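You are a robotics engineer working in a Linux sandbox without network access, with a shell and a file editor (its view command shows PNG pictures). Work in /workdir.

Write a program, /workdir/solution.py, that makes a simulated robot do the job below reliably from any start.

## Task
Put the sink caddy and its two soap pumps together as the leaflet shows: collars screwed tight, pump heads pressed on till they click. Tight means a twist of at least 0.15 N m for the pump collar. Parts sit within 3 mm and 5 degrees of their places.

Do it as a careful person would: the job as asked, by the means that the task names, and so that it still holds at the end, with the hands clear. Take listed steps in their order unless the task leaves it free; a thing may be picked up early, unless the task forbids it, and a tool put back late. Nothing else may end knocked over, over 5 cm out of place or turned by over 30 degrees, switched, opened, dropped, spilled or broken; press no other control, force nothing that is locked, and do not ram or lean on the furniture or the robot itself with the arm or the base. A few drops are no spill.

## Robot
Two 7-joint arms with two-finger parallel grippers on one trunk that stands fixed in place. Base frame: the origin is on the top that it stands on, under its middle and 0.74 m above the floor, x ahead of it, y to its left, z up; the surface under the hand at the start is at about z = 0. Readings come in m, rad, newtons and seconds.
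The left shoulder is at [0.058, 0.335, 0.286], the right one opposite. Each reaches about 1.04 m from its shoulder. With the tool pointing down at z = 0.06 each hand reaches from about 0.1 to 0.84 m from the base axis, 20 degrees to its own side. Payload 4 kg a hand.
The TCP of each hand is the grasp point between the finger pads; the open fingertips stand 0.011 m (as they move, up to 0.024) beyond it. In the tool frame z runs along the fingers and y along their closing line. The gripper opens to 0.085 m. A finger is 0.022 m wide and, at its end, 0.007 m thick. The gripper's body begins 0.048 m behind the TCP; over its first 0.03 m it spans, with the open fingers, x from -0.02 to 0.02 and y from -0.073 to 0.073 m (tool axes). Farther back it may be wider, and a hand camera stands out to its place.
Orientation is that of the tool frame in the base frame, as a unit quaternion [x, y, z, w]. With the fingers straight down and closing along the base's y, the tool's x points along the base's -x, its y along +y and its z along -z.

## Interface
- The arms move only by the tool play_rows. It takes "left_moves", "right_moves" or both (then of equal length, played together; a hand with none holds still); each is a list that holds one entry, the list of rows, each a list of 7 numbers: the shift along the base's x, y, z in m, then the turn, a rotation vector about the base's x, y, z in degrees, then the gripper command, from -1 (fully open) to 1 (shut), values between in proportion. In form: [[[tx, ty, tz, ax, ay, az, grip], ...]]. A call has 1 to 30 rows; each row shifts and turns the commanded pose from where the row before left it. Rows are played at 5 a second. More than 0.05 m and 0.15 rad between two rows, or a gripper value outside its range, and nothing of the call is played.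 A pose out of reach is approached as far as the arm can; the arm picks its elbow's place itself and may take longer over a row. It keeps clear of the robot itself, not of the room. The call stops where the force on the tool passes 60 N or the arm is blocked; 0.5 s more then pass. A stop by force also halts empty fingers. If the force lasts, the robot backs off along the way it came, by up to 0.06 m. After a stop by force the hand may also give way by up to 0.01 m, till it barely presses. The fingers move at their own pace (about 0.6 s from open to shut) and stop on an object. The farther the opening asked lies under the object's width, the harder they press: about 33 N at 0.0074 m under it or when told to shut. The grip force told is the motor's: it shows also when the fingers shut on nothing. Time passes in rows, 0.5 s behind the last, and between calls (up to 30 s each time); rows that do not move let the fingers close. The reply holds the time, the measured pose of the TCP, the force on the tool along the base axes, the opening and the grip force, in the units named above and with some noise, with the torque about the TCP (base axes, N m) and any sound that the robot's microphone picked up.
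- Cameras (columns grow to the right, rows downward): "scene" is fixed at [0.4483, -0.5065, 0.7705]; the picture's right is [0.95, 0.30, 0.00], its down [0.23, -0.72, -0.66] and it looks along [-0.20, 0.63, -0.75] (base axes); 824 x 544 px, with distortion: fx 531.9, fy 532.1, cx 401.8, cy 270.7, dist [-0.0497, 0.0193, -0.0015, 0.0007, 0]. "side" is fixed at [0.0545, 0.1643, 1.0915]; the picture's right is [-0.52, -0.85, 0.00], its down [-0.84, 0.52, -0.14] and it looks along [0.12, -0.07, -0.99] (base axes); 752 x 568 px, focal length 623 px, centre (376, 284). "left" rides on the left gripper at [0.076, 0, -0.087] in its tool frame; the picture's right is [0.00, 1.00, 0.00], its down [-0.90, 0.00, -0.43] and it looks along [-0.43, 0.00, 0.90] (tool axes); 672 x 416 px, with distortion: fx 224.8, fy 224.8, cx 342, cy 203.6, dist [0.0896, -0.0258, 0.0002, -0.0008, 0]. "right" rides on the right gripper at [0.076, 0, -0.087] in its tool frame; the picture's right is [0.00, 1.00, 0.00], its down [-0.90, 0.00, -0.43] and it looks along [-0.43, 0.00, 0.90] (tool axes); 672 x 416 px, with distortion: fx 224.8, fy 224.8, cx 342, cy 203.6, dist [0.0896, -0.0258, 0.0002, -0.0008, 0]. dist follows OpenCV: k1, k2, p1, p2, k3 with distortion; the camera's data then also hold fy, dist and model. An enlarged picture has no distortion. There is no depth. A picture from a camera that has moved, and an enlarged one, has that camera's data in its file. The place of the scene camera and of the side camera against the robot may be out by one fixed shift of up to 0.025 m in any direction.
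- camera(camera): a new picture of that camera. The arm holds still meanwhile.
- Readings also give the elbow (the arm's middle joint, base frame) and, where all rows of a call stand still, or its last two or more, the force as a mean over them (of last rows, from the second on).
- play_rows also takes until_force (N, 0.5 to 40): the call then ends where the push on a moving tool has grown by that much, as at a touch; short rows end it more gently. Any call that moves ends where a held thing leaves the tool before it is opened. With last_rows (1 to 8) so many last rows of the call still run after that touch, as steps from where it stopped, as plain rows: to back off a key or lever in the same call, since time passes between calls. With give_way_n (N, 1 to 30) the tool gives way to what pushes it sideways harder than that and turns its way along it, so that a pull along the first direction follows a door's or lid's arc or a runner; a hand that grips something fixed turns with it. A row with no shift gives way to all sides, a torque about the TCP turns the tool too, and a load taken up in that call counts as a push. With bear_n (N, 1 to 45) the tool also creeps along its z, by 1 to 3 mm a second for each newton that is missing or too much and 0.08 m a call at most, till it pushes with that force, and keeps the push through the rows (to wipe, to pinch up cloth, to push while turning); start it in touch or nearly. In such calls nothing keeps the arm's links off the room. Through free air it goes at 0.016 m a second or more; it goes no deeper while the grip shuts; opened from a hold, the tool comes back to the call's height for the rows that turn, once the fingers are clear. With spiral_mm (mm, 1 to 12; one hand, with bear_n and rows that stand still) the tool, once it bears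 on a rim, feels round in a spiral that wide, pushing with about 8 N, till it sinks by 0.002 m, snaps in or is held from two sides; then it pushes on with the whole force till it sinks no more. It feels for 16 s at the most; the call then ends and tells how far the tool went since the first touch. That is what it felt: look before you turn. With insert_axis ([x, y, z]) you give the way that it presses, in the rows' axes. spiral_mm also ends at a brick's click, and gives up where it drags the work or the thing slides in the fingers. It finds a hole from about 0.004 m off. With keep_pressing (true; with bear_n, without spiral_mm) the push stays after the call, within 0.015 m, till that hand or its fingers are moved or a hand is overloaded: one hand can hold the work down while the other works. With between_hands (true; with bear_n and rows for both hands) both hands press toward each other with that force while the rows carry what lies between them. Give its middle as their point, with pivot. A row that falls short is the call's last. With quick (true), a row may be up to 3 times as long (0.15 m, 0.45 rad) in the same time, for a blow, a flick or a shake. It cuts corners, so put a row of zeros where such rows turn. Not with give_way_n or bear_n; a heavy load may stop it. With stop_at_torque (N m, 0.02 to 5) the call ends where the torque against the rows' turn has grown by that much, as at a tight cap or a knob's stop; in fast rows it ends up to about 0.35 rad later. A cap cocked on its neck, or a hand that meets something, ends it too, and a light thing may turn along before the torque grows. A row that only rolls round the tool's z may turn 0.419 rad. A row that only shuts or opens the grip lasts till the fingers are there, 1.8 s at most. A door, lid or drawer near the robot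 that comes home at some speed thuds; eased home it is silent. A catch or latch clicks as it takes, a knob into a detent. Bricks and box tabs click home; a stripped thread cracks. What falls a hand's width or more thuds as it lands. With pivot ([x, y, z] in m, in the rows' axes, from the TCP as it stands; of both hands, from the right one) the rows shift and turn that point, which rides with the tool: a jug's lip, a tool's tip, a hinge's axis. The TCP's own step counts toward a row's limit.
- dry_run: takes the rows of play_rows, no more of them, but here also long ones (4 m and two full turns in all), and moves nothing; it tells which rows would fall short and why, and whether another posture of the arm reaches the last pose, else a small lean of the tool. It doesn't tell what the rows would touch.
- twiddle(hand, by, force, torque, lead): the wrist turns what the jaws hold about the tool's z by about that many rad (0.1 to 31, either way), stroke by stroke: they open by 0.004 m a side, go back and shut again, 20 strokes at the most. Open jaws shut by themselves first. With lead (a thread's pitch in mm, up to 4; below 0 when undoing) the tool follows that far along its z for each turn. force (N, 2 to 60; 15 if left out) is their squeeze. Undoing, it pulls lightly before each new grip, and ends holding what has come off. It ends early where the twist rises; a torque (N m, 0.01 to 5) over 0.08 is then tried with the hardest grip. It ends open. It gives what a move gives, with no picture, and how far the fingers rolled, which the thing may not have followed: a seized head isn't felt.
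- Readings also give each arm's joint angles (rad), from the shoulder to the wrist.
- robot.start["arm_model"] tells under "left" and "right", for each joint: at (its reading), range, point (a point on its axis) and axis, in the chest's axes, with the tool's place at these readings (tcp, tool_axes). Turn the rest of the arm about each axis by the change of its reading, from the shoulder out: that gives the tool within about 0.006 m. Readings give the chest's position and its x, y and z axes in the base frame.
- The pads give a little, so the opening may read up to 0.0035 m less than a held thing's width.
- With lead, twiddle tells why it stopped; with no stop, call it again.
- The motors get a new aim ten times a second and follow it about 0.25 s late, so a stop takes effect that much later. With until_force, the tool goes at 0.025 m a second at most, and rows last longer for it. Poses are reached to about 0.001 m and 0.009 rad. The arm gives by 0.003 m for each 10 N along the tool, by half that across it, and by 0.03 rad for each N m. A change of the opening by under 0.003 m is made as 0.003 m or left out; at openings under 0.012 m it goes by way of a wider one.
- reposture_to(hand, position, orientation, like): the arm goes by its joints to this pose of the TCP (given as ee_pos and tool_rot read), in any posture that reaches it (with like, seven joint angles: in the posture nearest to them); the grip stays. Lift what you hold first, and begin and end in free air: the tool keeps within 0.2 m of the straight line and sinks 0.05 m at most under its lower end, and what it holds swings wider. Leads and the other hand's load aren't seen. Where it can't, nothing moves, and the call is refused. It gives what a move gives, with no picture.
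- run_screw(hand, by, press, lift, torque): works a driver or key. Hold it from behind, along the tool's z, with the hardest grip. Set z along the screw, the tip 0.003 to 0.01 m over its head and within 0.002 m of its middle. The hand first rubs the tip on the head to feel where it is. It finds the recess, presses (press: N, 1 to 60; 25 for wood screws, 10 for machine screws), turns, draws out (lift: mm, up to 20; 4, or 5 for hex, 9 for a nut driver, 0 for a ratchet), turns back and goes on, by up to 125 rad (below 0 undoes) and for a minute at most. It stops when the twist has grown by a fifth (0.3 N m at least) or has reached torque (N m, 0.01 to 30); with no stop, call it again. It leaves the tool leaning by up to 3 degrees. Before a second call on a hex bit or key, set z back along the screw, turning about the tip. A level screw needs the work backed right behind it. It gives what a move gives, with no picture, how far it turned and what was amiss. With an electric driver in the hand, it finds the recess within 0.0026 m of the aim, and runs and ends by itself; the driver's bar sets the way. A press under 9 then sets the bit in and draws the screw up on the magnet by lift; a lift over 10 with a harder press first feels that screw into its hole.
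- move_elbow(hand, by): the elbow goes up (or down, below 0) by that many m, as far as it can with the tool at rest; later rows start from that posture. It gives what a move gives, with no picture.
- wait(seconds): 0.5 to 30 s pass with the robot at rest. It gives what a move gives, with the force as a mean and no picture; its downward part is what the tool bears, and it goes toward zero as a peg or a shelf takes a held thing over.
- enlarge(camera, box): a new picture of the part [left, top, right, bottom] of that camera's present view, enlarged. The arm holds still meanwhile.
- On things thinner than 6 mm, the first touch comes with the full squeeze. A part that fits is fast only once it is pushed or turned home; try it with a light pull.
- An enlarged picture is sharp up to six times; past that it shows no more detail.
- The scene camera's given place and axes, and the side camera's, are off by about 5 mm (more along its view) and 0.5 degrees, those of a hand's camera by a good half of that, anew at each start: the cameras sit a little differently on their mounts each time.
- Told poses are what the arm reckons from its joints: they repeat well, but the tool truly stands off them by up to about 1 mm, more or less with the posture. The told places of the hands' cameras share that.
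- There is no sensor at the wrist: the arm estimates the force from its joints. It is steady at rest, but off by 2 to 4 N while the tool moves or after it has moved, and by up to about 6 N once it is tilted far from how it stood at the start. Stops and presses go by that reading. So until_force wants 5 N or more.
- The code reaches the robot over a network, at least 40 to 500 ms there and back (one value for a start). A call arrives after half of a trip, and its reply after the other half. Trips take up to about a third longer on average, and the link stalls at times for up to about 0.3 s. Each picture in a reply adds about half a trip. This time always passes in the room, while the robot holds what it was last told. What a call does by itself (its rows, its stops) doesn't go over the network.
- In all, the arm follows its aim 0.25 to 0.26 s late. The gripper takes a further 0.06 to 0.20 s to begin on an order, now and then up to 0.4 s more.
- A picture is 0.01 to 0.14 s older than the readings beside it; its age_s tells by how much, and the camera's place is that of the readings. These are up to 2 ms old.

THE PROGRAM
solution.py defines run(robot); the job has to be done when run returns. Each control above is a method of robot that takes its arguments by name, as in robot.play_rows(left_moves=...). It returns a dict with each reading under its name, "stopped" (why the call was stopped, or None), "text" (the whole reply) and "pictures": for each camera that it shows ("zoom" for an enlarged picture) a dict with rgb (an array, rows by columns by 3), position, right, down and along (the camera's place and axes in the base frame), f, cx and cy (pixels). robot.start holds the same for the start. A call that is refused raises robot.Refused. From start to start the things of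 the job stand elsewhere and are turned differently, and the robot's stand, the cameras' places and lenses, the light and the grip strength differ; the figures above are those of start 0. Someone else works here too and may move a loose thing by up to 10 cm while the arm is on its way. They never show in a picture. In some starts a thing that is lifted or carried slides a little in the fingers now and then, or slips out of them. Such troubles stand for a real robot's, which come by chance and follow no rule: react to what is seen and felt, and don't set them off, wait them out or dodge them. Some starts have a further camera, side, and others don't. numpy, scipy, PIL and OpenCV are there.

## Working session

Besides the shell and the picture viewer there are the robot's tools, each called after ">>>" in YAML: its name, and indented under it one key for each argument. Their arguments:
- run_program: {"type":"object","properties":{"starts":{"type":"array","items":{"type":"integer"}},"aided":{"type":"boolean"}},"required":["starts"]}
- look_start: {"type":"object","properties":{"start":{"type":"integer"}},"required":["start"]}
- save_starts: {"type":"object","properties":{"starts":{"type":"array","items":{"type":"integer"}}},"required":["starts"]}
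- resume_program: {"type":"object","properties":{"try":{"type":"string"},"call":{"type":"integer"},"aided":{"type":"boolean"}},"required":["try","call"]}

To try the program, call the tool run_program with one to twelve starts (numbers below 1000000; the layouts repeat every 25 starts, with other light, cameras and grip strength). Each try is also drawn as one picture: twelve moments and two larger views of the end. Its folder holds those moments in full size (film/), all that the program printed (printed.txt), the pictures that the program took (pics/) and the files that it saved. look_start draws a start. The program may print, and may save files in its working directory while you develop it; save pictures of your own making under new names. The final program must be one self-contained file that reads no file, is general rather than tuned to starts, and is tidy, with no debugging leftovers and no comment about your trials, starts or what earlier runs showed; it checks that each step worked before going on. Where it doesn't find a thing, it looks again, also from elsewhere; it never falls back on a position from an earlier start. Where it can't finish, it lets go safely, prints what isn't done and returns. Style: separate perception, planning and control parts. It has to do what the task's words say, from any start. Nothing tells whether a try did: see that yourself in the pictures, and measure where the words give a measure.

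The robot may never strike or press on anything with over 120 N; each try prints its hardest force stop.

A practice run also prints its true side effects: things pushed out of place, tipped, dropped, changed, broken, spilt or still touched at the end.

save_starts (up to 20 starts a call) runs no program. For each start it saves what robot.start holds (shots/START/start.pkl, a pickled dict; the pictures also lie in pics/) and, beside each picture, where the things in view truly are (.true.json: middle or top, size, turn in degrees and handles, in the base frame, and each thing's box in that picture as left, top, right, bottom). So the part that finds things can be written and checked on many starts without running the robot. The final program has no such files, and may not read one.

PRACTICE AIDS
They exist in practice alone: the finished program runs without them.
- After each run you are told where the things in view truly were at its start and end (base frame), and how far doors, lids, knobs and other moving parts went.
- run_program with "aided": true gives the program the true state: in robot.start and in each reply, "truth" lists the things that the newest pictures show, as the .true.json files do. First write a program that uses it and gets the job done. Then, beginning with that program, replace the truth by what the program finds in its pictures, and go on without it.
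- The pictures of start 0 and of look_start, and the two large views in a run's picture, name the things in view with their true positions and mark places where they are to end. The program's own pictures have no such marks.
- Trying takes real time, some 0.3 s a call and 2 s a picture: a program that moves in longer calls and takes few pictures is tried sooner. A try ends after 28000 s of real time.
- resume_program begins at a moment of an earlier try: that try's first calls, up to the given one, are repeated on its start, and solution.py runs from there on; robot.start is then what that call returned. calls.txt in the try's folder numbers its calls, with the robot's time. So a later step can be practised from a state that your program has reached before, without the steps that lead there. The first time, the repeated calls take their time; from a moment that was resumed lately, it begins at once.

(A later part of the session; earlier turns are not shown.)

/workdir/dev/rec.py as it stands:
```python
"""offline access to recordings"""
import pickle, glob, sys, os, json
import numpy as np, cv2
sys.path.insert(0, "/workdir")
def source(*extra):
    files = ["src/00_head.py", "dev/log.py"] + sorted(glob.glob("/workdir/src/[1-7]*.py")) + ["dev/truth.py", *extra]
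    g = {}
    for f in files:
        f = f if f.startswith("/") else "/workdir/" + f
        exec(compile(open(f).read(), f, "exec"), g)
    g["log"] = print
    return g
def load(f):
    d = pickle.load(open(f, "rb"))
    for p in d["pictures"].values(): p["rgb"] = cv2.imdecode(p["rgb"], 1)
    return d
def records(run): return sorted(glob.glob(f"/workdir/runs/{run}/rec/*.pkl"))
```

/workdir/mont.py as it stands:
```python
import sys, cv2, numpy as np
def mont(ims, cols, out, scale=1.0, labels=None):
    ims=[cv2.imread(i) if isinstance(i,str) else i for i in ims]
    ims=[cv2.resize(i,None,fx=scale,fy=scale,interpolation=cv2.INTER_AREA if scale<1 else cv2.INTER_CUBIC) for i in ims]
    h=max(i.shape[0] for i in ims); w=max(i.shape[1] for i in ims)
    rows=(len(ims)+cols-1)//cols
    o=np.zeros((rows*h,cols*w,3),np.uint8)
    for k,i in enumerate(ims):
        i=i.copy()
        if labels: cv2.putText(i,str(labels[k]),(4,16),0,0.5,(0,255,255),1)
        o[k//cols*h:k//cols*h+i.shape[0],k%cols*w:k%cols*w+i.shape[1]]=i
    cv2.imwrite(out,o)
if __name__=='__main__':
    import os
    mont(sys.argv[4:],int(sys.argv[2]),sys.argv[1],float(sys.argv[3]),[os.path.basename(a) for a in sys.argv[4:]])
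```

```bash
cd /workdir; cat src/45_matching.py src/47_search.py src/65_views.py
```

```text
# ======================================================================================
# Perception: matching shapes to pictures
# ======================================================================================

SIGHT_STEPS = np.cumsum(np.geomspace(0.0005, 0.004, 64))


class Outline:
    """The lines of a shape that a camera sees when the shape stands at `pose`, in the shape's own frame.

    `crisp` marks the lines that show in any light: the borders of each colour and the rims of hollows.
    `inward` is the side of each border on which its colour lies, and 0 for the other lines.
    """

    def __init__(self, shape, pose, picture, others=()):
        eye = pose.inverse().apply(picture.camera.p)
        density = picture.pixels_per_metre(pose.apply(shape.middle))
        spacing, names = max(shape.extent / 16, 4 / density), sorted(set(shape.colours))
        lines = [(*line, names.index(colour)) for solid, colour in zip(shape.solids, shape.colours)
                 for line in solid.lines(eye, spacing)]
        lines += [(*line, -1) for hollow in shape.hollows for line in hollow.lines(eye, spacing, hollow=True)]
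        table = np.concatenate([np.c_[p, np.broadcast_to([*rest], (len(p), 2)), np.broadcast_to(along, p.shape)]
                                for p, along, *rest in lines])
        table = table[np.unique(table[:, :3].round(5), axis=0, return_index=True)[1]]
        pixels = picture.project(pose.apply(table[:, :3]))
        in_view = picture.inside(pixels, 3) & ~picture.lookup(picture.hidden, pixels)
        table, self.share_in_view = table[(table[:, 3] > 0) & in_view], in_view.mean()
        rays = table[:, None, :3] + unit(eye - table[:, :3])[:, None] * SIGHT_STEPS[:, None]
        blocked = shape.contains(rays).any(1)
        for other in others:
            blocked[~blocked] = other.shape.contains((other.pose.inverse() @ pose).apply(rays[~blocked]), 0.001).any(1)
        self.points, (crispness, colour), self.tangents = table[~blocked, :3], table[~blocked, 3:5].T, table[~blocked, 5:]
        pixels, normals = self.in_picture(pose, picture)
        reach, self.inward = normals * (1.5 + 0.0012 * density), np.zeros(len(pixels))
        for index, name in enumerate(names):
            region = picture.covered_by([pose.apply(h) for h, c in zip(shape.hulls, shape.colours) if c == name])
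            sides = picture.lookup(region, pixels + reach).astype(int) - picture.lookup(region, pixels - reach)
            self.inward[colour == index] = sides[colour == index]
        self.crisp = (self.inward != 0) | (crispness > 1)

    def in_picture(self, pose, picture):
        """Each point's pixel and the normal of its line there."""
        pixels = picture.project(pose.apply(self.points))
        along = unit(picture.project(pose.apply(self.points + 1e-4 * self.tangents)) - pixels)
        return pixels, along[:, ::-1] * [1, -1]


class PadOutline(Outline):
    """The edges of the two finger pads of the open hand, in the tool frame."""

    def __init__(self, shape, pose, picture, others=()):
        ends = np.concatenate([PAD_EDGES, PAD_EDGES * [1, -1, 1]])
        table = np.array([[*(a + share * (b - a)), *unit(b - a)]
                          for a, b in ends for share in stations(np.linalg.norm(b - a), 0.0012)])
        table = table[picture.inside(picture.project(pose.apply(table[:, :3])), 3)]
        self.points, self.tangents = table[:, :3], table[:, 3:]
        self.crisp, self.inward = np.ones(len(table), bool), np.zeros(len(table))


def clarity_of(across, along, brightness):
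    """How much a change of colour across a line, against that along it, looks like an edge, from 0 to 1."""
    contrast = (across / (1.2 + 0.012 * brightness)) ** 2
    return contrast / (1 + contrast) * across ** 2 / (across ** 2 + 4 * along ** 2 + 1e-6)


@functools.lru_cache(maxsize=3)
def edge_maps(picture, tolerance):
    """For eight directions, how clear an edge lies within so many pixels of each pixel."""
    dx, dy = (cv2.Sobel(picture.smooth, -1, k, 1 - k, scale=1 / 8) for k in (1, 0))
    xx, xy, yy = (cv2.blur((a * b).sum(-1), (2, 2), anchor=(0, 0)) for a, b in ((dx, dx), (dx, dy), (dy, dy)))
    brightness, maps = picture.smooth.mean(-1), []
    for angle in np.arange(8) * math.pi / 8:
        across = np.maximum(xx * math.cos(angle) ** 2 + xy * math.sin(2 * angle) + yy * math.sin(angle) ** 2, 0)
        clarity = clarity_of(np.sqrt(across), np.sqrt(np.maximum(xx + yy - across, 0)), 2 * brightness) * ~picture.hidden
        maps.append(cv2.GaussianBlur(cv2.dilate(clarity, disc(max(1, tolerance - 1))), (0, 0), tolerance / 2))
    return np.array(maps)


def edge_scores(picture, lines, pose, R, p, tolerance):
    """How well the outline, taken at `pose`, meets edges when it is put at each of the poses (R, p)."""
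    normals = lines.in_picture(pose, picture)[1][lines.crisp]
    bins = np.rint(np.arctan2(normals[:, 1], normals[:, 0]) * 8 / math.pi).astype(int) % 8
    maps = edge_maps(picture, int(np.clip(tolerance * picture.pixels_per_metre(pose.p), 1, 12) + 0.5))
    scores = np.zeros(len(p))
    for rows in np.array_split(np.arange(len(p)), 1 + len(p) // 1500):
        pixels = picture.project(lines.points[lines.crisp] @ R[rows].transpose(0, 2, 1) + p[rows, None])
        x, y = np.moveaxis(np.clip(pixels + 0.5, 0, picture.size - 1).astype(int), -1, 0)
        scores[rows] = np.sum(maps[bins, y, x] * picture.inside(pixels), 1) / (len(bins) + 3)
    return scores


def nearest_edges(picture, pixels, normals, window):
    """How far along each normal the likeliest edge lies, and how clear it is, from 0 to 1."""
    step = max(0.7, window / 10)
    offsets = np.arange(-math.ceil(window / step) - 2, math.ceil(window / step) + 3) * step
    grid = pixels[:, None, None] + normals[:, None, None] * offsets[:, None] \
        + (normals[:, ::-1] * [1, -1])[:, None, None] * np.linspace(-3, 3, 4)[:, None, None]
    strips = cv2.remap(picture.smooth, grid.reshape(len(pixels), -1, 2).astype(np.float32), None, cv2.INTER_LINEAR,
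                       borderMode=cv2.BORDER_REPLICATE).reshape(len(pixels), 4, -1, 3)
    profile = strips.mean(1)
    across = np.linalg.norm(profile[:, 2:] - profile[:, :-2], axis=-1) / (2 * step)
    along = np.linalg.norm(strips[:, 2:].mean(1) - strips[:, :2].mean(1), axis=-1)[:, 1:-1] / 4
    clarity = clarity_of(across, along, profile[:, 1:-1].mean(-1))
    peaks = (across[:, 1:-1] >= across[:, :-2]) & (across[:, 1:-1] > across[:, 2:])
    merit = peaks * (clarity * across ** 0.25)[:, 1:-1] * np.exp(-(offsets[2:-2] / window) ** 2)
    rows, best = np.arange(len(pixels)), merit.argmax(1) + 1
    before, at, after = (across[rows, best + k] for k in (-1, 0, 1))
    between = np.clip((before - after) / np.minimum(2 * (before + after - 2 * at), -1e-6), -0.5, 0.5)
    return offsets[best + 1] + between * step, clarity[rows, best] * (merit.max(1) > 0)


class Belief:
    """Where a part is expected, and how far it may be off: `shift` along and `spin` about the axes of `frame`."""

    def __init__(self, pose, frame, shift, spin):
        self.pose, self.frame, self.spread = pose, frame, np.r_[shift, np.radians(spin)] + 1e-6

    @classmethod
    def resting(cls, shape, pose, slack, lean=0.2, height=0.001):
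        """For a part that stands or lies, and whose outline may be off by `slack`."""
        axis = pose.R[:, 2]
        frame = upright(pose.apply(shape.middle), math.atan2(axis[1], axis[0]))
        swing = math.degrees(slack / shape.extent)
        if abs(axis[2]) > 0.9:
            return cls(pose, frame, [slack, slack, height], [lean, lean, swing * bool(shape.repeats)])
        return cls(pose, frame, [slack, slack, height], [4 * (shape is HEAD), 1.5, swing])

    def moved(self, change):
        """The pose after a change (shift, rotation vector) within the frame."""
        return self.frame @ Pose(change[:3], Rotation.from_rotvec(change[3:]).as_matrix()) @ self.frame.inverse() @ self.pose

    def spread_of_poses(self, shift_step, spin_step):
        """Changes at even steps over all that is likely, with the poses (R, p) that they give."""
        steps = np.repeat([shift_step, spin_step], 3)
        counts = np.floor(2.5 * self.spread / steps + 0.3)
        changes = np.stack(np.meshgrid(*(np.arange(-n, n + 1) for n in counts)), -1).reshape(-1, 6) * steps
        changes = changes[np.sum((changes / self.spread) ** 2, 1) < 9]
        turns, local = Rotation.from_rotvec(changes[:, 3:]).as_matrix(), self.frame.inverse() @ self.pose
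        return changes, self.frame.R @ turns @ local.R, self.frame.apply(turns @ local.p + changes[:, :3])


class Match:
    """A shape fitted to the edges in some pictures; `support` is the share of its crisp lines that show."""

    def __init__(self, shape, belief, pictures, others=(), window=0.002, change=np.zeros(6), outline=Outline):
        self.shape, self.change, self.support, self.swell = shape, np.array(change, float), 0.0, 0.0
        self.pose, self.supports = belief.moved(self.change), {}
        for stage, share in enumerate((1, 0.7, 0.5, 0.35, 0.25, 0.2)):
            if stage % 3 == 0:
                self.views = [(picture, outline(shape, self.pose, picture, others)) for picture in pictures]
                self.views = [(picture, lines) for picture, lines in self.views if len(lines.points) > 8]
            if not self.views:
                return
            self.improve(belief, window * share)
        shown = {picture: self.agreement(picture, lines) for picture, lines in self.views}
        self.supports = {picture: lines.sum() / (len(lines) + 3) for picture, lines in shown.items()}
        self.support = sum(lines.sum() for lines in shown.values()) / (sum(map(len, shown.values())) + 3)

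    def improve(self, belief, window):
        """One robust least-squares step; a seventh unknown lets all borders swell or shrink alike."""
        nudged = [belief.moved(self.change + 1e-5 * axis) for axis in np.eye(6)]
        slopes, misses, weights, scales = [], [], [], []
        for picture, lines in self.views:
            pixels, normals = lines.in_picture(self.pose, picture)
            density = picture.pixels_per_metre(self.pose.apply(lines.points.mean(0)))
            reach, swelling = max(2.0, window * density), -lines.inward * density
            miss, clarity = nearest_edges(picture, pixels + normals * swelling[:, None] * self.swell, normals, reach)
            moves = np.stack([picture.project(pose.apply(lines.points)) - pixels for pose in nudged], 1)
            slopes.append(np.c_[np.sum(moves * normals[:, None], -1) / 1e-5, swelling])
            misses.append(miss)
            weights.append(clarity * np.where(lines.crisp, 1, 0.3) * 25 / len(miss) / (0.3 + reach / 10) ** 2)
            scales.append(np.full(len(miss), reach / 3))
        slopes, misses, weights, scales = map(np.concatenate, (slopes, misses, weights, scales))
        prior, state, step = np.diag(np.r_[belief.spread, 0.0001] ** -2.0), np.r_[self.change, self.swell], np.zeros(7)
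        for _ in range(5):
            weighted = slopes.T * (weights / (1 + ((misses - slopes @ step) / scales) ** 2) ** 2)
            step = np.linalg.solve(weighted @ slopes + prior, weighted @ misses - prior @ state)
        self.change, self.swell = (state + step)[:6], np.clip((state + step)[6], -0.0003, 0.0003)
        self.pose = belief.moved(self.change)

    def agreement(self, picture, lines):
        """How well each crisp point of the outline lies on an edge."""
        pixels, normals = lines.in_picture(self.pose, picture)
        density = picture.pixels_per_metre(self.pose.apply(lines.points.mean(0)))
        tolerance, swelling = 0.8 + 0.0002 * density, -lines.inward * density * self.swell
        miss, clarity = nearest_edges(picture, pixels + normals * swelling[:, None], normals, 2 * tolerance)
        return (clarity * np.exp(-(miss / tolerance) ** 4))[lines.crisp]


def best_match(shape, belief, pictures, others=(), tolerance=0.001, outline=Outline, tries=4):
    """The best fit of the shape among the poses that the belief allows."""
    changes, R, p = belief.spread_of_poses(1.2 * tolerance, 1.5 * tolerance / shape.extent)
    scores = -0.01 * np.sum((changes / belief.spread) ** 2, 1)
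    for picture in pictures:
        lines = outline(shape, belief.pose, picture, others)
        scores += edge_scores(picture, lines, belief.pose, R, p, tolerance) / len(pictures)
    matches = []
    for _ in range(tries):
        best = scores.argmax()
        if matches and scores[best] < 0.75 * top:
            break
        top = top if matches else scores[best]
        matches.append(Match(shape, belief, pictures, others, 1.5 * tolerance, changes[best], outline))
        apart = np.linalg.norm((changes - changes[best]) * np.repeat([1, shape.extent], 3), axis=1)
        scores[apart < 3 * tolerance] = -1
    return max(matches, key=lambda match: match.support - 0.01 * np.sum((match.change / belief.spread) ** 2))


# ======================================================================================
# Perception: finding parts on the table
# ======================================================================================

class Sighting:
    """A pose at which a part seems to lie, and how strong the evidence for that is."""

    def __init__(self, shape, pose, score=0.0):
        self.shape, self.pose, self.score = shape, pose, score

    @property
    def middle(self):
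        return self.pose.apply(self.shape.middle)

    def is_like(self, other):
        return (self.shape.name == other.shape.name and np.linalg.norm(self.middle - other.middle) < 0.012
                and self.pose.R[:, 2] @ other.pose.R[:, 2] > 0.8)


def places_with_colour(scan, shape, rest, spots):
    """Rows (x, y, 0, heading, merit) for where the resting shape would show its colours amid bare table."""
    flesh = {colour: rest.apply(points) for colour, points in sorted(shape.flesh.items(), key=lambda item: item[0] == "wood")}
    for colour, points in flesh.items():
        inmost = min(points, key=lambda point: math.hypot(*point[:2]))
        pixels = 1 + int(math.hypot(*inmost[:2]) * scan.picture.focal[0] / (scan.picture.camera.p[2] - inmost[2]))
        spots = spots[scan.picture.lookup(grown(scan.shades[colour] > 0.4, pixels), scan.picture.project(spots + UP * inmost[2]))]
    footprint = rest.apply(shape.corners) * [1, 1, 0]
    around = np.array([footprint[np.argmax(footprint @ heading(a))] + 0.01 * heading(a) for a in np.arange(12) * math.pi / 6])
    repeats = shape.repeats if abs(rest.R[2, 2]) > 0.99 else 1
    count = math.ceil(2 * math.pi / repeats * np.linalg.norm(footprint, axis=1).max() / 0.008) if repeats else 1
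    found = []
    for yaw in np.arange(count) * 2 * math.pi / (count * max(repeats, 1)):
        R, near, merit = turn(UP, yaw), spots, np.ones(len(spots))
        for colour, points in flesh.items():
            for some, least in ((points[:3], 0.25), (points, 0.45)):
                share = scan.share(scan.shades[colour], near[:, None] + some @ R.T)
                near, merit, share = (x[share > least] for x in (near, merit, share))
            merit = np.minimum(merit, share)
        ring = near[:, None] + around @ R.T
        merit *= ramp(scan.share(scan.table, ring), 0.1, 0.6) * (1 - scan.share(scan.shades[next(iter(flesh))], ring))
        found.append(np.c_[near, np.full(len(near), yaw), merit][merit > 0.15])
    return np.concatenate(found)


def sightings(scan, shape, rest, spots):
    """Where a wide picture suggests that the shape lies in this resting pose, best first."""
    places = places_with_colour(scan, shape, rest, spots)
    R = turn(UP, places[:, 3]).reshape(-1, 3, 3)
    R, p = R @ rest.R, places[:, :3] + R @ rest.p
    merits, scores = places[:, 4], np.zeros(len(places))
    _, patches = np.unique(np.rint(places[:, :4] / [0.08, 0.08, 1, 1]), axis=0, return_inverse=True)
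    for patch in sorted(set(patches), key=lambda k: -merits[patches == k].max())[:50]:
        rows = np.flatnonzero(patches == patch)
        pose = Pose(*(x[rows[merits[rows].argmax()]] for x in (p, R)))
        lines = Outline(shape, pose, scan.picture)
        scores[rows] = edge_scores(scan.picture, lines, pose, R[rows], p[rows], 0.004) * np.sqrt(merits[rows])
    found = []
    while len(scores) and scores.max() > 0.15 and len(found) < 8:
        best = scores.argmax()
        found.append(Sighting(shape, Pose(p[best], R[best]), scores[best]))
        scores[np.linalg.norm(places[:, :2] - places[best, :2], axis=1) < shape.extent] = 0
    return found


# ======================================================================================
# Planning: where to look
# ======================================================================================

class Survey:
    """Chooses where to look next, so that the table within reach gets seen from several sides."""

    HEIGHT = 0.34

    def __init__(self, world, planner, eyes):
        self.world, self.planner = world, planner
        ground = world.room.ground[::3, ::3].reshape(-1, 3)
        reach = np.min([np.linalg.norm((ground - s)[:, :2], axis=1) for s in world.shoulders], 0)
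        self.spots = ground[(reach < 0.8) & (world.robot_distance(ground + UP * 0.02) > 0.01)]
        self.looks, self.used = np.zeros(len(self.spots)), set()
        self.options = []
        for arm in planner.arms:
            lens, camera = eyes.lenses[arm], eyes.mounts[arm]
            for bearing in np.radians(np.arange(-140, 141, 20)):
                for reach, side in itertools.product((0.19, 0.38, 0.47, 0.56), (-1.8, -0.9, 0, 0.9, 1.8)):
                    p = arm.kinematics.shoulder * [1, 1, 0] + heading(bearing) * reach + UP * self.HEIGHT
                    pose = Pose(p, tool_axes(bearing + side))
                    self.options.append((arm, pose, self.shown(lens, eyes.where(arm, self.spots, pose), pose @ camera)))

    def shown(self, lens, pixels, camera):
        """Which spots a picture shows above the fingers, steeply enough and past the robot's own body."""
        toward = camera.p - self.spots
        shown = lens.inside(pixels, 12) & (pixels[:, 1] < lens.size[1] * 0.56) & (unit(toward)[:, 2] > 0.66)
        rays = self.spots[shown, None] + toward[shown, None] * np.linspace(0.08, 0.8, 8)[:, None]
        shown[shown] = self.world.robot_distance(rays).min(1) > 0.01
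        return shown

    def begin_anew(self):
        self.looks[:] = 0
        self.used.clear()

    def note(self, picture):
        pixels = picture.project(self.spots)
        self.looks += self.shown(picture, pixels, picture.camera) & ~picture.lookup(picture.hidden, pixels)

    def distance_from(self, parts):
        return spatial.distance.cdist(self.spots[:, :2], [part.middle[:2] for part in parts]).min(1)

    def best_views(self, interest, wanted, least=5.0):
        """Views, best first, that add at least so much, for an interest in each spot and a number of looks wanted."""
        room = self.world.room
        near_table = room.at(grown(room.table, 3), self.spots)
        unknown = room.at(room.votes.sum(0) == 0, self.spots) & (self.spots @ room.wall[0] < room.wall[1])
        worth = interest * (near_table * (self.looks < wanted) * 0.4 ** self.looks + 0.1 * unknown * ~near_table)
        off_table = room.off_table(np.array([pose.p for _, pose, _ in self.options]))
        rated = []
        for index, (arm, pose, shown) in enumerate(self.options):
            gain = worth[shown].sum()
            if index not in self.used and gain > least and off_table[index] < (0.02 if pose.p @ room.wall[0] > 0.1 else 0.15):
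                effort = 0.3 * np.linalg.norm(pose.p - arm.pose.p) + 0.02 * np.abs(pose.R - arm.pose.R).sum()
                rated.append((gain * (1 - effort), index))
        for _, index in sorted(rated, reverse=True):
            arm, pose, _ = self.options[index]
            if self.planner.strain(arm, [pose], WIDEST_OPENING, arm.load, other_arm=True)[0] < 0.5:
                self.used.add(index)
                yield arm, pose
```

```bash
cd /workdir; cat dev/tr.py; cat dev/trace.py
```

```text
"""access to the traces of online runs"""
from rec import *
from mont import mont
G = source(); globals().update({k: v for k, v in G.items() if not k.startswith("__")})
np.set_printoptions(precision=2, suppress=True, linewidth=200)
SHAPES = {s.name: s for s in NAMES.values()}; SHAPES.update({"stand": STAND, "full stand": FULL_STAND})
def rundir(run): return glob.glob(f"/workdir/runs/{run}*")[0]
def pic(run, n):
    d = pickle.load(open(f"{rundir(run)}/rec/p{n:03d}.pkl", "rb")); p = Picture.__new__(Picture)
    p.rgb = cv2.imdecode(d["rgb"], 1); p.size = np.array(p.rgb.shape[1::-1]); p.hidden = cv2.imdecode(d["hidden"], 0) > 0
    p.camera = Pose(*d["camera"]); p.focal, p.centre, p.distortion, p.truth, p.call, p.n = d["focal"], d["centre"], d["distortion"], d["truth"], d["call"], n
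    return p
def mrec(run, n):
    d = pickle.load(open(f"{rundir(run)}/rec/m{n:03d}.pkl", "rb"))
    b = Belief(Pose(*d["belief"][0]), Pose(*d["belief"][1]), [0] * 3, [0] * 3); b.spread = d["belief"][2]
    d.update(belief=b, shape=SHAPES[d["shape"]], pics=[pic(run, k) for k in d["pictures"]], pose=Pose(*d["pose"]), others=[Part(SHAPES[n], Pose(*p)) for n, p in d["others"]])
    return d
def nearest_truth(p, shape, at):
    ts = [t for t in p.truth if NAMES.get(t["name"]) is shape]
    return min(ts, key=lambda t: np.linalg.norm(t["centre"] - at)) if ts else None
def bgr(p): return (255 * (p.rgb[..., ::-1] / 255.) ** 0.8).astype(np.uint8)
def drawn(p, shape, pose, others=(), outline=Outline, im=None, col=None):
    im = bgr(p) if im is None else im; lines = outline(shape, pose, p, others)
    for q, c in zip(lines.in_picture(pose, p)[0], lines.crisp):
        cv2.circle(im, tuple(np.rint(q * 16).astype(int)), 18, col or ((0, 255, 0) if c else (255, 0, 255)), -1, cv2.LINE_AA, 4)
    return im
def show(run, ms, out="/workdir/tmp/m1.png", cols=3, scale=0.75):
    ims, labels = [], []
    for n in ms:
        d = mrec(run, n); p = d["pics"][-1]
        ims.append(drawn(p, d["shape"], d["pose"], d["others"], PadOutline if d["by"] == "calibrate" else Outline)); labels.append("m%d %s %.2f" % (n, d["shape"].name, d["support"]))
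    mont(ims, cols, out, scale, labels)
if __name__ == "__main__":
    if sys.argv[2] == "p": mont([bgr(pic(sys.argv[1], int(k))) for k in sys.argv[3:]], 3 if len(sys.argv) > 7 else 2, "/workdir/tmp/m1.png", 0.75 if len(sys.argv) > 7 else 1, sys.argv[3:])
    else: show(sys.argv[1], list(map(int, sys.argv[2:])), cols=3 if len(sys.argv) > 6 else 2, scale=0.75 if len(sys.argv) > 6 else 1)
def unpack(d):
    p = Picture.__new__(Picture); p.rgb = cv2.imdecode(d["rgb"], 1); p.size = np.array(p.rgb.shape[1::-1]); p.hidden = cv2.imdecode(d["hidden"], 0) > 0
    p.camera = Pose(*d["camera"]); p.focal, p.centre, p.distortion, p.name = d["focal"], d["centre"], d["distortion"], d["cam"]; return p
TABLES = {0: (0, .73, -.55), 1: (0, .685, -1.01), 2: (0, .735, -1.05), 3: (-44, .545, -.45), 4: (0, .733, -.45), 5: (-44, .538, -.34), 6: (0, .683, -1.1), 7: (0, .69, -.89), 8: (0, .735, -.84), 9: (0, .68, -.79), 10: (0, .738, -1.16), 11: (0, .683, -.39)}

import json, os, pickle, re, traceback
def png(a): return cv2.imencode(".png", a, [cv2.IMWRITE_PNG_COMPRESSION, 1])[1]
def pp(P): return (P.p, P.R)
class Tracer:
    def __init__(s, robot):
        s._r = robot; s.start = robot.start; s.Refused = robot.Refused; s.truth = robot.start.get("truth", []); s.t = robot.start["t"]; s.calls = 0; s.n = 0; s.last = robot.start
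        os.makedirs("rec", exist_ok=True)
    def __getattr__(s, name):
        f = getattr(s._r, name)
        def g(**k):
            t0 = s.t; before = s.last
            try: r = f(**k)
            except s.Refused as e: log("   REFUSED", name, str(e)[:200]); raise
            s.calls += 1; s.t = r.get("t", s.t)
            if "truth" in r and r.get("pictures"): s.truth = r["truth"]
            if "left_ee_pos" in r:
                s.last = r
                for d in ("left", "right"):
                    w0, w1 = before[d + "_gripper_width"], r[d + "_gripper_width"]
                    if w1 < 0.004 < w0: log("   SHUT", d, name, w0, w1, np.array(before[d + "_ee_pos"]), np.array(r[d + "_ee_pos"]), r[d + "_ft_force"], r["text"].split("\n")[0][:150])
            heard = [l for l in r["text"].split("\n") if "heard" in l]
            if heard: log("   HEARD", heard)
            if name == "reposture_to":
                key = k["hand"] + "_joint angles"; dq = np.abs(np.subtract(r[key], before[key])).max(); extra = s.t - t0 - 1.25 - 2.8 * dq
                if np.abs(np.subtract(r[key], k["like"])).max() > 0.3: log("   reposture dq %.2f extra %.1f off-like %.2f" % (dq, extra, np.abs(np.subtract(r[key], k["like"])).max()))
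            if name == "twiddle": log("   twiddle by %.2f rolled %s stopped %s" % (k["by"], r.get("fingers rolled"), r["stopped"]), np.array(r[k["hand"] + "_ee_pos"]))
            elif r.get("stopped"):
                side = "left" if "left_moves" in k else "right"
                log("   stopped:", r["stopped"][:90], {a: b for a, b in k.items() if "moves" not in a}, np.array(r.get(side + "_ee_pos")), "F", r.get(side + "_ft_force"))
            return r
        return g
T = None
_log = log
def log(*a): _log("%4d %5.0f" % (T.calls, T.t) if T else "", *a)
def print(*a): log("PRINT", *a); _print(*a)
def true_of(shape, p):
    ts = [t for t in T.truth if NAMES.get(t["name"]) is shape]
    return min(ts, key=lambda t: np.linalg.norm(t["centre"] - p)) if ts else None
def versus(shape, pose):
    t = true_of(shape, pose.apply(shape.middle))
    if not t: return ""
    if t.get("tilt", 0) > 20: return "true tilt %s centre err %s" % (t["tilt"], 1000 * (pose.apply(shape.middle) - t["centre"]))
    P = truth_pose(t); e = 1000 * (pose.apply(shape.middle) - P.apply(shape.middle))
    return "err %.1f %.1f %.1f yaw %.1f tilt %.1f/%s" % (*e, math.degrees(wrap(pose.yaw - P.yaw, 2 * math.pi / shape.repeats)) if shape.repeats else 0, math.degrees(pose.lean), t.get("tilt"))
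def wrapped(cls, name):
    def deco(f):
        old = getattr(cls, name); setattr(cls, name, lambda *a, **k: f(old, *a, **k))
    return deco
def keep(picture):
    if not hasattr(picture, "n"):
        picture.n = T.n; T.n += 1
        pickle.dump(dict(rgb=cv2.imencode(".jpg", picture.rgb, [cv2.IMWRITE_JPEG_QUALITY, 98, cv2.IMWRITE_JPEG_SAMPLING_FACTOR, cv2.IMWRITE_JPEG_SAMPLING_FACTOR_444])[1], hidden=png(picture.hidden.astype(np.uint8)), camera=pp(picture.camera), focal=picture.focal, centre=picture.centre,
                         distortion=picture.distortion, truth=T.truth, call=T.calls), open("rec/p%03d.pkl" % picture.n, "wb"))
    return picture.n
_best_match, MN = best_match, [0]
def best_match(shape, belief, pictures, others=(), *a, **k):
    m = _best_match(shape, belief, pictures, others, *a, **k); MN[0] += 1
    name = lambda sh: "full stand" if isinstance(sh, Group) else sh.name
    pickle.dump(dict(shape=name(shape), belief=(pp(belief.pose), pp(belief.frame), belief.spread), pictures=[keep(p) for p in pictures], others=[(name(o.shape), pp(o.pose)) for o in others], args=a,
                     pose=pp(m.pose), support=m.support, by=traceback.extract_stack()[-2].name), open("rec/m%03d.pkl" % MN[0], "wb"))
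    log("   m%03d %s %s sup %s change %s %s" % (MN[0], traceback.extract_stack()[-2].name, shape.name, ["%.2f" % m.supports.get(p, 0) for p in pictures], " ".join("%.1f" % x for x in np.r_[m.change[:3] * 1000, np.degrees(m.change[3:])]), versus(shape, m.pose) if "outline" not in k else ""))
    return m
@wrapped(Eyes, "scan")
def _(old, self, arm):
    s = old(self, arm); log("scan p%03d" % keep(s.picture), arm.side, arm.pose.p); return s
@wrapped(Handling, "enter")
def _(old, self, dock):
    log("dock", "put" if dock.arm.held else "get", dock.shape.name, dock.arm.side, dock.pose.p, "tilt %.0f cost %.1f" % (math.degrees(math.acos(min(1, -dock.tool.R[2, 2]))) * np.sign(dock.tool.R[2, 0]), dock.cost)); return old(self, dock)
@wrapped(Arm, "follow")
def _(old, self, corners, goal):
    old(self, corners, goal); off = np.abs(self.joints - corners[-1]).max()
    if off > 0.4 or len(corners) > 2: log("   route", self.side, len(corners), "off %.2f" % off)
@wrapped(Handling, "grip")
def _(old, self, part):
    try: old(self, part)
    finally: log("   grip", part.shape.name, "%.4f" % self.dock.arm.opening)
@wrapped(Handling, "lower")
def _(old, self, *a, **k):
    h = old(self, *a, **k); log("   lower", a, k, "left %.1f" % (1000 * h)); return h
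@wrapped(Job, "perform")
def _(old, self, step):
    log("STEP", step.name); return old(self, step)
@wrapped(Handling, "confirm")
def _(old, self, step):
    part = step.part
    try: old(self, step)
    finally: log("   confirm", step.name, 1000 * (part.middle - step.home.apply(part.shape.middle)), "yaw %.1f" % math.degrees(wrap(part.pose.yaw - step.home.yaw)))
@wrapped(Room, "carve")
def _(old, r, parts):
    old(r, parts); pickle.dump(dict(room={a: b for a, b in r.__dict__.items() if a not in ("views",)}, parts=[(p.shape.name, pp(p.pose)) for p in parts]), open("rec/room%d.pkl" % T.calls, "wb")); im = np.dstack([r.table * 60, r.bare * 90, np.clip(r.heights * 700 + 60 * (r.heights > 0), 0, 255)]).astype(np.uint8)
    for p in parts:
        for c in np.rint((p.corners - r.ORIGIN) / r.CELL).astype(int): im[c[0], c[1]] = 255
    cv2.imwrite("room.png", cv2.resize(im[::-1, ::-1], None, fx=2, fy=2, interpolation=cv2.INTER_NEAREST)); log("carved", len(r.views), r.wall)
@wrapped(Site, "cost")
def _(old, self, pose):
    c = old(self, pose); log("   site", pose.p, "%.0f" % math.degrees(pose.yaw), "%.1f" % c); return c
_run = run
def run(robot):
    global T
    T = Tracer(robot)
    try: _run(T)
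    except Exception: log(traceback.format_exc()); _print('CRASH, see log')
    log("END")
    if "truth" in robot.start:
        for cam in ("scene", "left", "right"): T.camera(camera=cam); pickle.dump(T.truth, open("rec/end_%s.pkl" % cam, "wb"))
```

```bash
cd /workdir; cat src/40_pictures.py; sed -n '/^# The parts/,$p' src/20_shapes.py | head -5; grep -n "SPRING\|^[A-Z_]* = " src/20_shapes.py | cut -c1-200
```

```text
# ======================================================================================
# Perception: pictures and the map of the room
# ======================================================================================

class Picture:
    """A picture with its camera, which stands where it is told to stand unless `camera` says otherwise."""

    def __init__(self, data, camera=None):
        self.rgb = data["rgb"]
        self.size = np.array(self.rgb.shape[1::-1])
        axes = Rotation.from_matrix(np.array([data["right"], data["down"], data["along"]]).T).as_matrix()
        self.camera = camera or Pose(data["position"], axes)
        self.focal = np.array([data["f"], data.get("fy", data["f"])])
        self.centre = np.array([data["cx"], data["cy"]]) - 0.5
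        self.distortion = np.array(data.get("dist", [0.0] * 5))
        self.hidden = np.zeros(self.rgb.shape[:2], bool)

    def project(self, points, camera=None):
        """Pixel of each point; far outside the picture for points that the lens cannot see."""
        camera = camera or self.camera
        local = (points - camera.p) @ camera.R
        depth = np.maximum(local[..., 2], 1e-3)
        x, y = local[..., 0] / depth, local[..., 1] / depth
        if not self.distortion.any():
            return np.where((local[..., 2] > 1e-3)[..., None], np.stack([x, y], -1) * self.focal + self.centre, -1e4)
        r2 = np.minimum(x * x + y * y, 4.0)
        k1, k2, p1, p2, k3 = self.distortion
        radial = 1 + r2 * (k1 + r2 * (k2 + r2 * k3))
        bent = np.stack([x * radial + 2 * p1 * x * y + p2 * (r2 + 2 * x * x),
                         y * radial + 2 * p2 * x * y + p1 * (r2 + 2 * y * y)], -1)
        return np.where((r2 < 3.2)[..., None], bent * self.focal + self.centre, -1e4)

    def on_plane(self, pixels, height=0.0):
        """Where the rays through these pixels meet a level plane."""
        lens = np.array([[self.focal[0], 0, self.centre[0]], [0, self.focal[1], self.centre[1]], [0, 0, 1]])
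        flat = cv2.undistortPoints(np.array(pixels, float).reshape(-1, 1, 2), lens, self.distortion)[:, 0]
        rays = np.c_[flat, np.ones(len(flat))] @ self.camera.R.T
        return self.camera.p + rays * ((height - self.camera.p[2]) / np.minimum(rays[:, 2], -0.02))[:, None]

    def pixels_per_metre(self, points):
        return self.focal[0] / np.maximum((points - self.camera.p) @ self.camera.R[:, 2], 0.02)

    def inside(self, pixels, border=1):
        return np.all((pixels >= border) & (pixels <= self.size - 1 - border), -1)

    def lookup(self, image, pixels):
        """The image's value at each pixel, and zero outside it."""
        x, y = np.moveaxis(np.clip(np.rint(pixels), 0, self.size - 1).astype(int), -1, 0)
        inside = self.inside(pixels, 0)
        return np.where(inside if image.ndim == 2 else inside[..., None], image[y, x], image.dtype.type(0))

    def covered_by(self, solids):
        """The pixels that these convex solids, each given by its corners, cover."""
        mask = np.zeros(self.rgb.shape[:2], np.uint8)
        for corners in solids:
            pixels = self.project(corners)
            pixels = pixels[pixels[:, 0] > -9e3]
            if len(pixels) > 2:
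                cv2.fillConvexPoly(mask, cv2.convexHull(np.rint(pixels).astype(np.int32)), 1)
        return mask.astype(bool)

    def smooth(self):
        return cv2.GaussianBlur(self.rgb.astype(np.float32), (0, 0), 0.8)

    def colours(self, blur=0.8):
        """Log brightness, red against blue, and green against both."""
        red, green, blue = np.moveaxis(np.log(cv2.GaussianBlur(self.rgb.astype(np.float32), (0, 0), blur) + 4), -1, 0)
        return np.dstack([(red + green + blue) / 3, red - blue, green - (red + blue) / 2])


def disc(radius):
    return cv2.getStructuringElement(cv2.MORPH_ELLIPSE, (2 * radius + 1,) * 2)


def grown(mask, radius):
    """The mask widened by so many pixels, or narrowed for a radius under 0."""
    return (cv2.dilate if radius > 0 else cv2.erode)(mask.astype(np.uint8), disc(abs(radius))).astype(bool)


def large_patches(mask, least):
    _, labels, stats, _ = cv2.connectedComponentsWithStats(mask.astype(np.uint8), connectivity=4)
    return mask & (stats[:, cv2.CC_STAT_AREA] >= least)[labels]


def ramp(value, low, high):
    """Goes from 0 at `low` to 1 at `high`."""
    return np.clip((value - low) / (high - low), 0, 1)


class Scan:
    """A wide picture sorted into the table's warm colour, the smooth and bare part of that, and the parts' colours.

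    `usual` is the table's tone for this camera; where it is not given, the table has to fill much of the picture.
    """

    def __init__(self, picture, usual=None):
        self.picture = picture
        colours = picture.colours()
        brightness, warmth, greenness = np.moveaxis(colours, -1, 0)
        slopes = [cv2.Sobel(picture.colours(1.0), -1, k, 1 - k, scale=1 / 8) for k in (0, 1)]
        smooth = np.linalg.norm(np.dstack(slopes), axis=-1) * np.exp(np.minimum(brightness - 4.4, 0)) < 0.035
        tone, untinted = warmth + 0.2 * (brightness - 4.7), np.abs(greenness - 0.07) < 0.09
        counts, bins = np.histogram(tone[smooth & untinted & ~picture.hidden], np.arange(0.44, 1.0, 0.02))
        counts = ndimage.gaussian_filter1d(counts.astype(float), 1.5)
        peaks = (counts == ndimage.maximum_filter1d(counts, 7)) & (counts >= 0.3 * counts.max())
        self.usual = usual or bins[:-1][peaks][-1] + 0.01
        glaring = (picture.smooth[..., 0] > 244) & (warmth > 0.12) & (tone < self.usual + 0.22)
        wooden = ((np.abs(tone - self.usual - 0.03) < 0.19) & untinted | glaring) & ~picture.hidden
        self.table = large_patches(grown(grown(wooden, -1), 1), 500)
        self.bare = self.table & grown(grown(large_patches(self.table & smooth, 300), 2), -2)
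        lighter, warmer, _ = np.moveaxis(colours - self.table_around(colours), -1, 0)
        neutral = ramp(np.abs(warmth - 0.05), 0.35, 0.15) * ramp(np.abs(greenness), 0.12, 0.06)
        self.shades = {
            "amber": ramp(warmer, 0.12, 0.35),
            "green": ramp(greenness, 0.15, 0.25) * ramp(warmth, 0.7, 0.4),
            "grey": neutral,
            "white": neutral * ramp(lighter, -0.5, -0.2),
            "black": ramp(lighter, -0.15, -0.5) * ramp(warmer, 0.15, -0.05) * ramp(np.abs(greenness), 0.16, 0.1),
            "steel": ramp(warmer, -0.04, -0.16) * ramp(warmth, -0.4, -0.2) * ramp(greenness, 0.16, 0.1) * ramp(lighter, -1, -0.6),
            "mirror": np.maximum(neutral, 0.6 * ~self.bare * ramp(np.abs(warmer), 0.6, 0.4)),
            "wood": grown(grown(~smooth, 5), -4) * ramp(np.abs(warmer), 0.45, 0.3) * ramp(lighter, -1.1, -0.7)}

    def table_around(self, colours):
        """The colour of the bare table nearest to each pixel."""
        weighted = cv2.resize(np.dstack([colours, np.ones(self.bare.shape)]) * self.bare[..., None], None,
                              fx=0.25, fy=0.25, interpolation=cv2.INTER_AREA)
        spread = sum(cv2.GaussianBlur(weighted, (0, 0), reach) / reach ** 3 for reach in (2, 6, 18))
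        return cv2.resize(spread[..., :3] / (spread[..., 3:] + 1e-12), self.picture.size)

    def share(self, shade, points):
        """The mean of a map over the last axis of these points, leaving out those that cannot be seen."""
        pixels = self.picture.project(points)
        seen = self.picture.lookup(~self.picture.hidden, pixels)
        return np.sum(self.picture.lookup(shade, pixels) * seen, -1) / np.maximum(seen.sum(-1), 0.6 * seen.shape[-1])


class Room:
    """The table's extent, the wall behind it and a height map of the things that are no parts."""

    CELL = 0.01
    ORIGIN = np.array([-0.7, -1.25, 0.0])
    LEVELS = np.arange(0.01, 0.28, 0.02)

    def __init__(self):
        self.ground = self.ORIGIN + np.moveaxis(np.mgrid[:170, :250, :1], 0, -1)[:, :, 0] * self.CELL
        self.votes = np.zeros((2, *self.ground.shape[:2]))
        self.views, self.excused = [], []
        self.table = self.bare = self.hull = np.zeros(self.ground.shape[:2], bool)
        self.wall = (heading(0), 0.7)
        self.heights = self.field = None

    def add(self, scan, exact=True):
        """Takes in which pixels of a wide picture show the bare table."""
        picture, bare = scan.picture, scan.table
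        if exact:
            self.views.append((picture, bare))
        pixels = picture.project(self.ground)
        self.votes += [picture.lookup(bare, pixels), picture.lookup(~bare & ~picture.hidden, pixels)]
        self.outline_table()

    def outline_table(self):
        """The table is the straight strip that best fits the largest patch of its colour; the wall is on its far side."""
        seen = grown(grown(self.votes[0] > 0.5 * self.votes[1], -2), 2)
        labels, count = ndimage.label(grown(seen, 3))
        if not count:
            return
        seen &= labels == 1 + np.argmax(np.bincount(labels.ravel())[1:])
        near = grown(seen, 8) & (self.votes.sum(0) > 0)
        strips = []
        for angle in np.radians(np.arange(-80, 80, 0.5)):
            rows = np.rint(self.ground[near] @ heading(angle) / self.CELL).astype(int)
            sums = np.r_[0, np.cumsum(np.bincount(rows - rows.min(), np.where(seen[near], 1, -0.4)))]
            last = np.argmax(sums - np.minimum.accumulate(sums))
            first = np.argmin(sums[:last + 1])
            strips.append((sums[last] - sums[first], angle, (first + rows.min() - 1) * self.CELL))
        _, angle, rear = max(strips)
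        across, along = self.ground @ heading(angle), self.ground @ heading(angle + math.pi / 2)
        self.bare = seen & (across > rear)
        self.wall = (heading(angle), across[self.bare].max())
        self.table = (across > rear) & (across <= self.wall[1]) & (np.clip(along, along[self.bare].min(), along[self.bare].max()) == along)
        outline = cv2.convexHull(np.argwhere(self.bare)[:, ::-1].astype(np.int32))
        self.hull = cv2.fillConvexPoly(np.zeros(seen.shape, np.uint8), outline, 1).astype(bool)

    def at(self, cells, points):
        """The value of a map under each point."""
        index = np.rint((points[..., :2] - self.ORIGIN[:2]) / self.CELL).astype(int)
        index = np.clip(index, 0, np.array(cells.shape[:2]) - 1)
        return cells[index[..., 0], index[..., 1]]

    def off_table(self, points):
        """How far each point is from standing over the table."""
        return self.at(ndimage.distance_transform_edt(~self.hull, self.CELL), points)

    def carve(self, parts):
        """Whatever hides the table in every view, and has never been taken for a part, is an obstacle."""
        self.excused += [(part.pose.apply(solid.corners())[:, None] + 0.004 * BALL).reshape(-1, 3)
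                         for part in parts for solid in part.shape.solids]
        inland = grown(self.hull, -3) | self.table & (self.ground @ self.wall[0] > self.wall[1] - 0.3)
        columns, surely_bare = self.ground[inland], self.hull & (self.votes[0] > self.votes[1])
        standing = np.ones(len(columns), bool)
        heights = np.zeros(len(columns))
        masks = [(picture, bare, ~grown(bare | picture.hidden | picture.covered_by(self.excused), 3))
                 for picture, bare in self.views]
        for level in self.LEVELS:
            points = columns[standing] + UP * level
            clear, foreign = np.zeros((2, len(points)), bool)
            for picture, bare, strange in masks:
                pixels, eye = picture.project(points), picture.camera.p
                behind = eye + (points - eye) * eye[2] / max(eye[2] - level, 0.001)
                clear |= picture.lookup(bare, pixels) & self.at(surely_bare, behind)
                foreign |= picture.lookup(strange, pixels)
            standing[standing] = ~clear & (foreign | (level > 0.04))
            heights[standing] = level + 0.01
        self.heights = np.zeros(self.table.shape)
        self.heights[inland] = heights
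        shaded = np.min([part.distance(self.ground + UP * 0.01) for part in parts], 0) < 0.03
        self.heights[shaded & (ndimage.maximum_filter(self.heights, 9) < 0.13)] = 0
        solid = self.heights[..., None] > np.arange(0.005, 0.4, self.CELL)
        self.field = ndimage.distance_transform_edt(~solid, self.CELL).astype(np.float32) - self.CELL / 2

    def distance(self, points):
        """Distance to the wall or a mapped obstacle; until the map is made, anything low may be one."""
        to_wall = self.wall[1] - points @ self.wall[0]
        if self.field is None:
            return np.minimum(to_wall, points[..., 2] - self.LEVELS[-1])
        index = np.moveaxis((points - self.ORIGIN) / self.CELL - [0, 0, 0.5], -1, 0)
        return np.minimum(to_wall, ndimage.map_coordinates(self.field, index, order=1, mode="nearest"))
7:BALL = unit(np.array([step for step in itertools.product((-1, 0, 1), repeat=3) if any(step)], float))
186:POCKET = 0.076
187:CADDY = Shape("caddy", {"grey": [Block((-0.116, -0.04, 0), (0.116, 0.04, 0.036), 0.004)]},
190:AMBER_BOTTLE = bottle("amber")
191:GREEN_BOTTLE = bottle("green")
192:BARREL = Shape("barrel", {"white": turned((0, 2.55), (55, 2.55), (62, 8.7), (94.5, 8.7), (94.5, 12.5), (96.6, 12.5),
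195:SPRING = Shape("spring", {"steel": turned((0, 5.8), (25.5, 5.8))}, turned((0, 5), (25.5, 5)),
197:PLUNGER = Shape("plunger", {"white": turned((0, 6.2), (11.8, 6.2)), "black": turned((11.8, 4), (53.4, 4), (54.3, 3.1))},
199:COLLAR = Shape("collar", {"black": turned((0, 16.6), (16, 16.6), (16, 16.2), (26.3, 16.2), (30, 14))},
201:HEAD = Shape("head", {"black": [*turned((0, 11), (11.5, 11), (15.6, 13), (22, 13), (23.7, 11.55)),
205:CUP = Shape("cup", {"mirror": turned((0, 26), (47.6, 26))}, turned((2, 24.2), (47.6, 24.2)),
207:BRUSH = Shape("brush", {"wood": turned((0, 21.4), (28, 18.6), (28, 21), (37.2, 21), (43.8, 10.8), (56.2, 10.8),
210:STAND = Shape("stand", {"wood": [Block((-0.09, -0.03, 0), (0.09, 0.03, 0.01)), Block((0, -0.022, 0), (0.088, 0.022, 0.076)),
212:STAND_SEATS = [(BARREL, Pose((0.022, 0, 0.018))), (BARREL, Pose((0.0665, 0, 0.018))),
214:FULL_STAND = Group([(STAND, Pose()), *STAND_SEATS], repeats=1)
216:WIDEST_OPENING = 0.085
217:FINGERTIP_BALLS = 10
218:PAD_EDGES = np.array([
256:TRUNK = Shape("trunk", {"grey": [Drum(0, 0.085, 0.05), Block((-0.115, -0.03, 0.08), (0.07, 0.03, 0.13))]})
257:MAST = ((0, 0, 0.1), (-0.215, 0, 1.0), 0.018)
258:LINK_RADIUS = 0.047
```

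```bash
cd /workdir; grep -h "spring" runs/022_start25/log.txt | grep "bear_out\|measure" | cut -c12- | sed -e 's/  */ /g' | awk '{s=$7; gsub(/[\[\],'"'"']/,"",s); if (s>0.42) print}' | cut -c1-140 | head -50
```

```text
 38 0 m034 bear_out spring sup ['0.72'] change -1.8 -0.2 0.1 0.1 -0.0 -0.0 err -0.5 -0.9 0.1 yaw 0.0 tilt 0.1/0
 39 0 m035 bear_out spring sup ['0.52'] change -4.7 -0.2 0.1 0.0 0.1 0.0 err -207.3 -12.9 0.1 yaw 0.0 tilt 0.1/0
 195 351 m079 measure spring sup ['0.65'] change -1.7 0.2 0.2 0.0 0.0 -0.0 err -0.1 0.9 0.3 yaw 0.0 tilt 0.1/0
 197 354 m080 measure spring sup ['0.44', '0.58'] change 1.1 0.6 -0.2 -0.0 0.1 0.0 err 0.3 -0.3 0.1 yaw 0.0 tilt 0.2/0
 239 422 m087 bear_out spring sup ['0.60'] change -1.7 -0.1 0.7 -0.0 -0.0 -0.8 err -295.7 -142.6 -88.3 yaw 0.0 tilt 90.0/0
 241 422 m088 bear_out spring sup ['0.62'] change -1.6 -0.3 0.9 -0.0 0.7 0.4 err -295.5 -142.5 -88.1 yaw 0.0 tilt 90.7/0
 243 422 m089 bear_out spring sup ['0.55'] change 0.3 -5.1 0.3 0.0 2.2 -0.9 err -296.9 -197.2 -88.6 yaw 0.0 tilt 92.2/0
 245 422 m090 bear_out spring sup ['0.60'] change -1.6 3.6 1.1 -0.0 0.7 1.1 err -295.4 -298.5 -87.8 yaw 0.0 tilt 90.7/0
 247 422 m091 bear_out spring sup ['0.52'] change -2.0 5.5 0.5 -0.0 0.2 14.2 err -297.3 -334.8 -88.4 yaw 0.0 tilt 90.2/0
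 260 468 m093 bear_out spring sup ['0.62'] change 5.1 2.7 0.4 0.0 0.2 -1.4 err -199.4 -431.8 -88.5 yaw 0.0 tilt 90.2/0
 262 468 m095 bear_out spring sup ['0.46'] change -5.9 -10.0 -0.4 -0.0 0.0 -0.0 err -310.2 -290.6 -82.4 yaw 0.0 tilt 0.0/0
 263 468 m096 bear_out spring sup ['0.59'] change 3.8 -4.0 -0.1 0.0 -0.2 0.0 err -208.3 -400.9 -89.1 yaw 0.0 tilt 89.8/0
 267 478 m097 bear_out spring sup ['0.48'] change 2.5 7.9 0.7 0.0 -0.1 4.2 err 129.7 82.7 -88.3 yaw 0.0 tilt 89.9/0
 268 478 m098 bear_out spring sup ['0.48'] change -3.4 -1.4 0.1 0.0 0.0 -0.3 err -209.0 -374.4 -88.8 yaw 0.0 tilt 90.0/0
 269 478 m099 bear_out spring sup ['0.50'] change 0.5 -7.3 0.6 -0.0 1.9 6.3 err 115.7 73.0 -88.3 yaw 0.0 tilt 91.9/0
 277 494 m101 bear_out spring sup ['0.63'] change -0.3 -2.6 -0.2 0.0 -0.1 1.3 err -47.0 1.4 -89.1 yaw 0.0 tilt 89.9/0
 279 494 m102 bear_out spring sup ['0.68'] change -0.3 -3.3 -0.2 0.0 -0.1 1.3 err -46.6 2.0 -89.2 yaw 0.0 tilt 89.9/0
 287 509 m107 bear_out spring sup ['0.64'] change -2.7 -1.0 0.1 0.0 0.0 0.0 err -1.5 1.9 0.1 yaw 0.0 tilt 0.0/0
 290 520 m108 measure spring sup ['0.64'] change 1.6 -0.2 -0.1 -0.0 -0.1 0.0 err -1.2 0.4 -0.0 yaw 0.0 tilt 0.0/0
 292 523 m109 measure spring sup ['0.61', '0.69'] change 0.1 0.1 -0.1 -0.0 -0.0 0.0 err -1.2 0.5 -0.1 yaw 0.0 tilt 0.0/0
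```

```bash
cd /workdir/dev; python3 tr.py 022_start25 34 35 79 87 89 90 93 96 101 107 108 109
```

```text
(no output)
```

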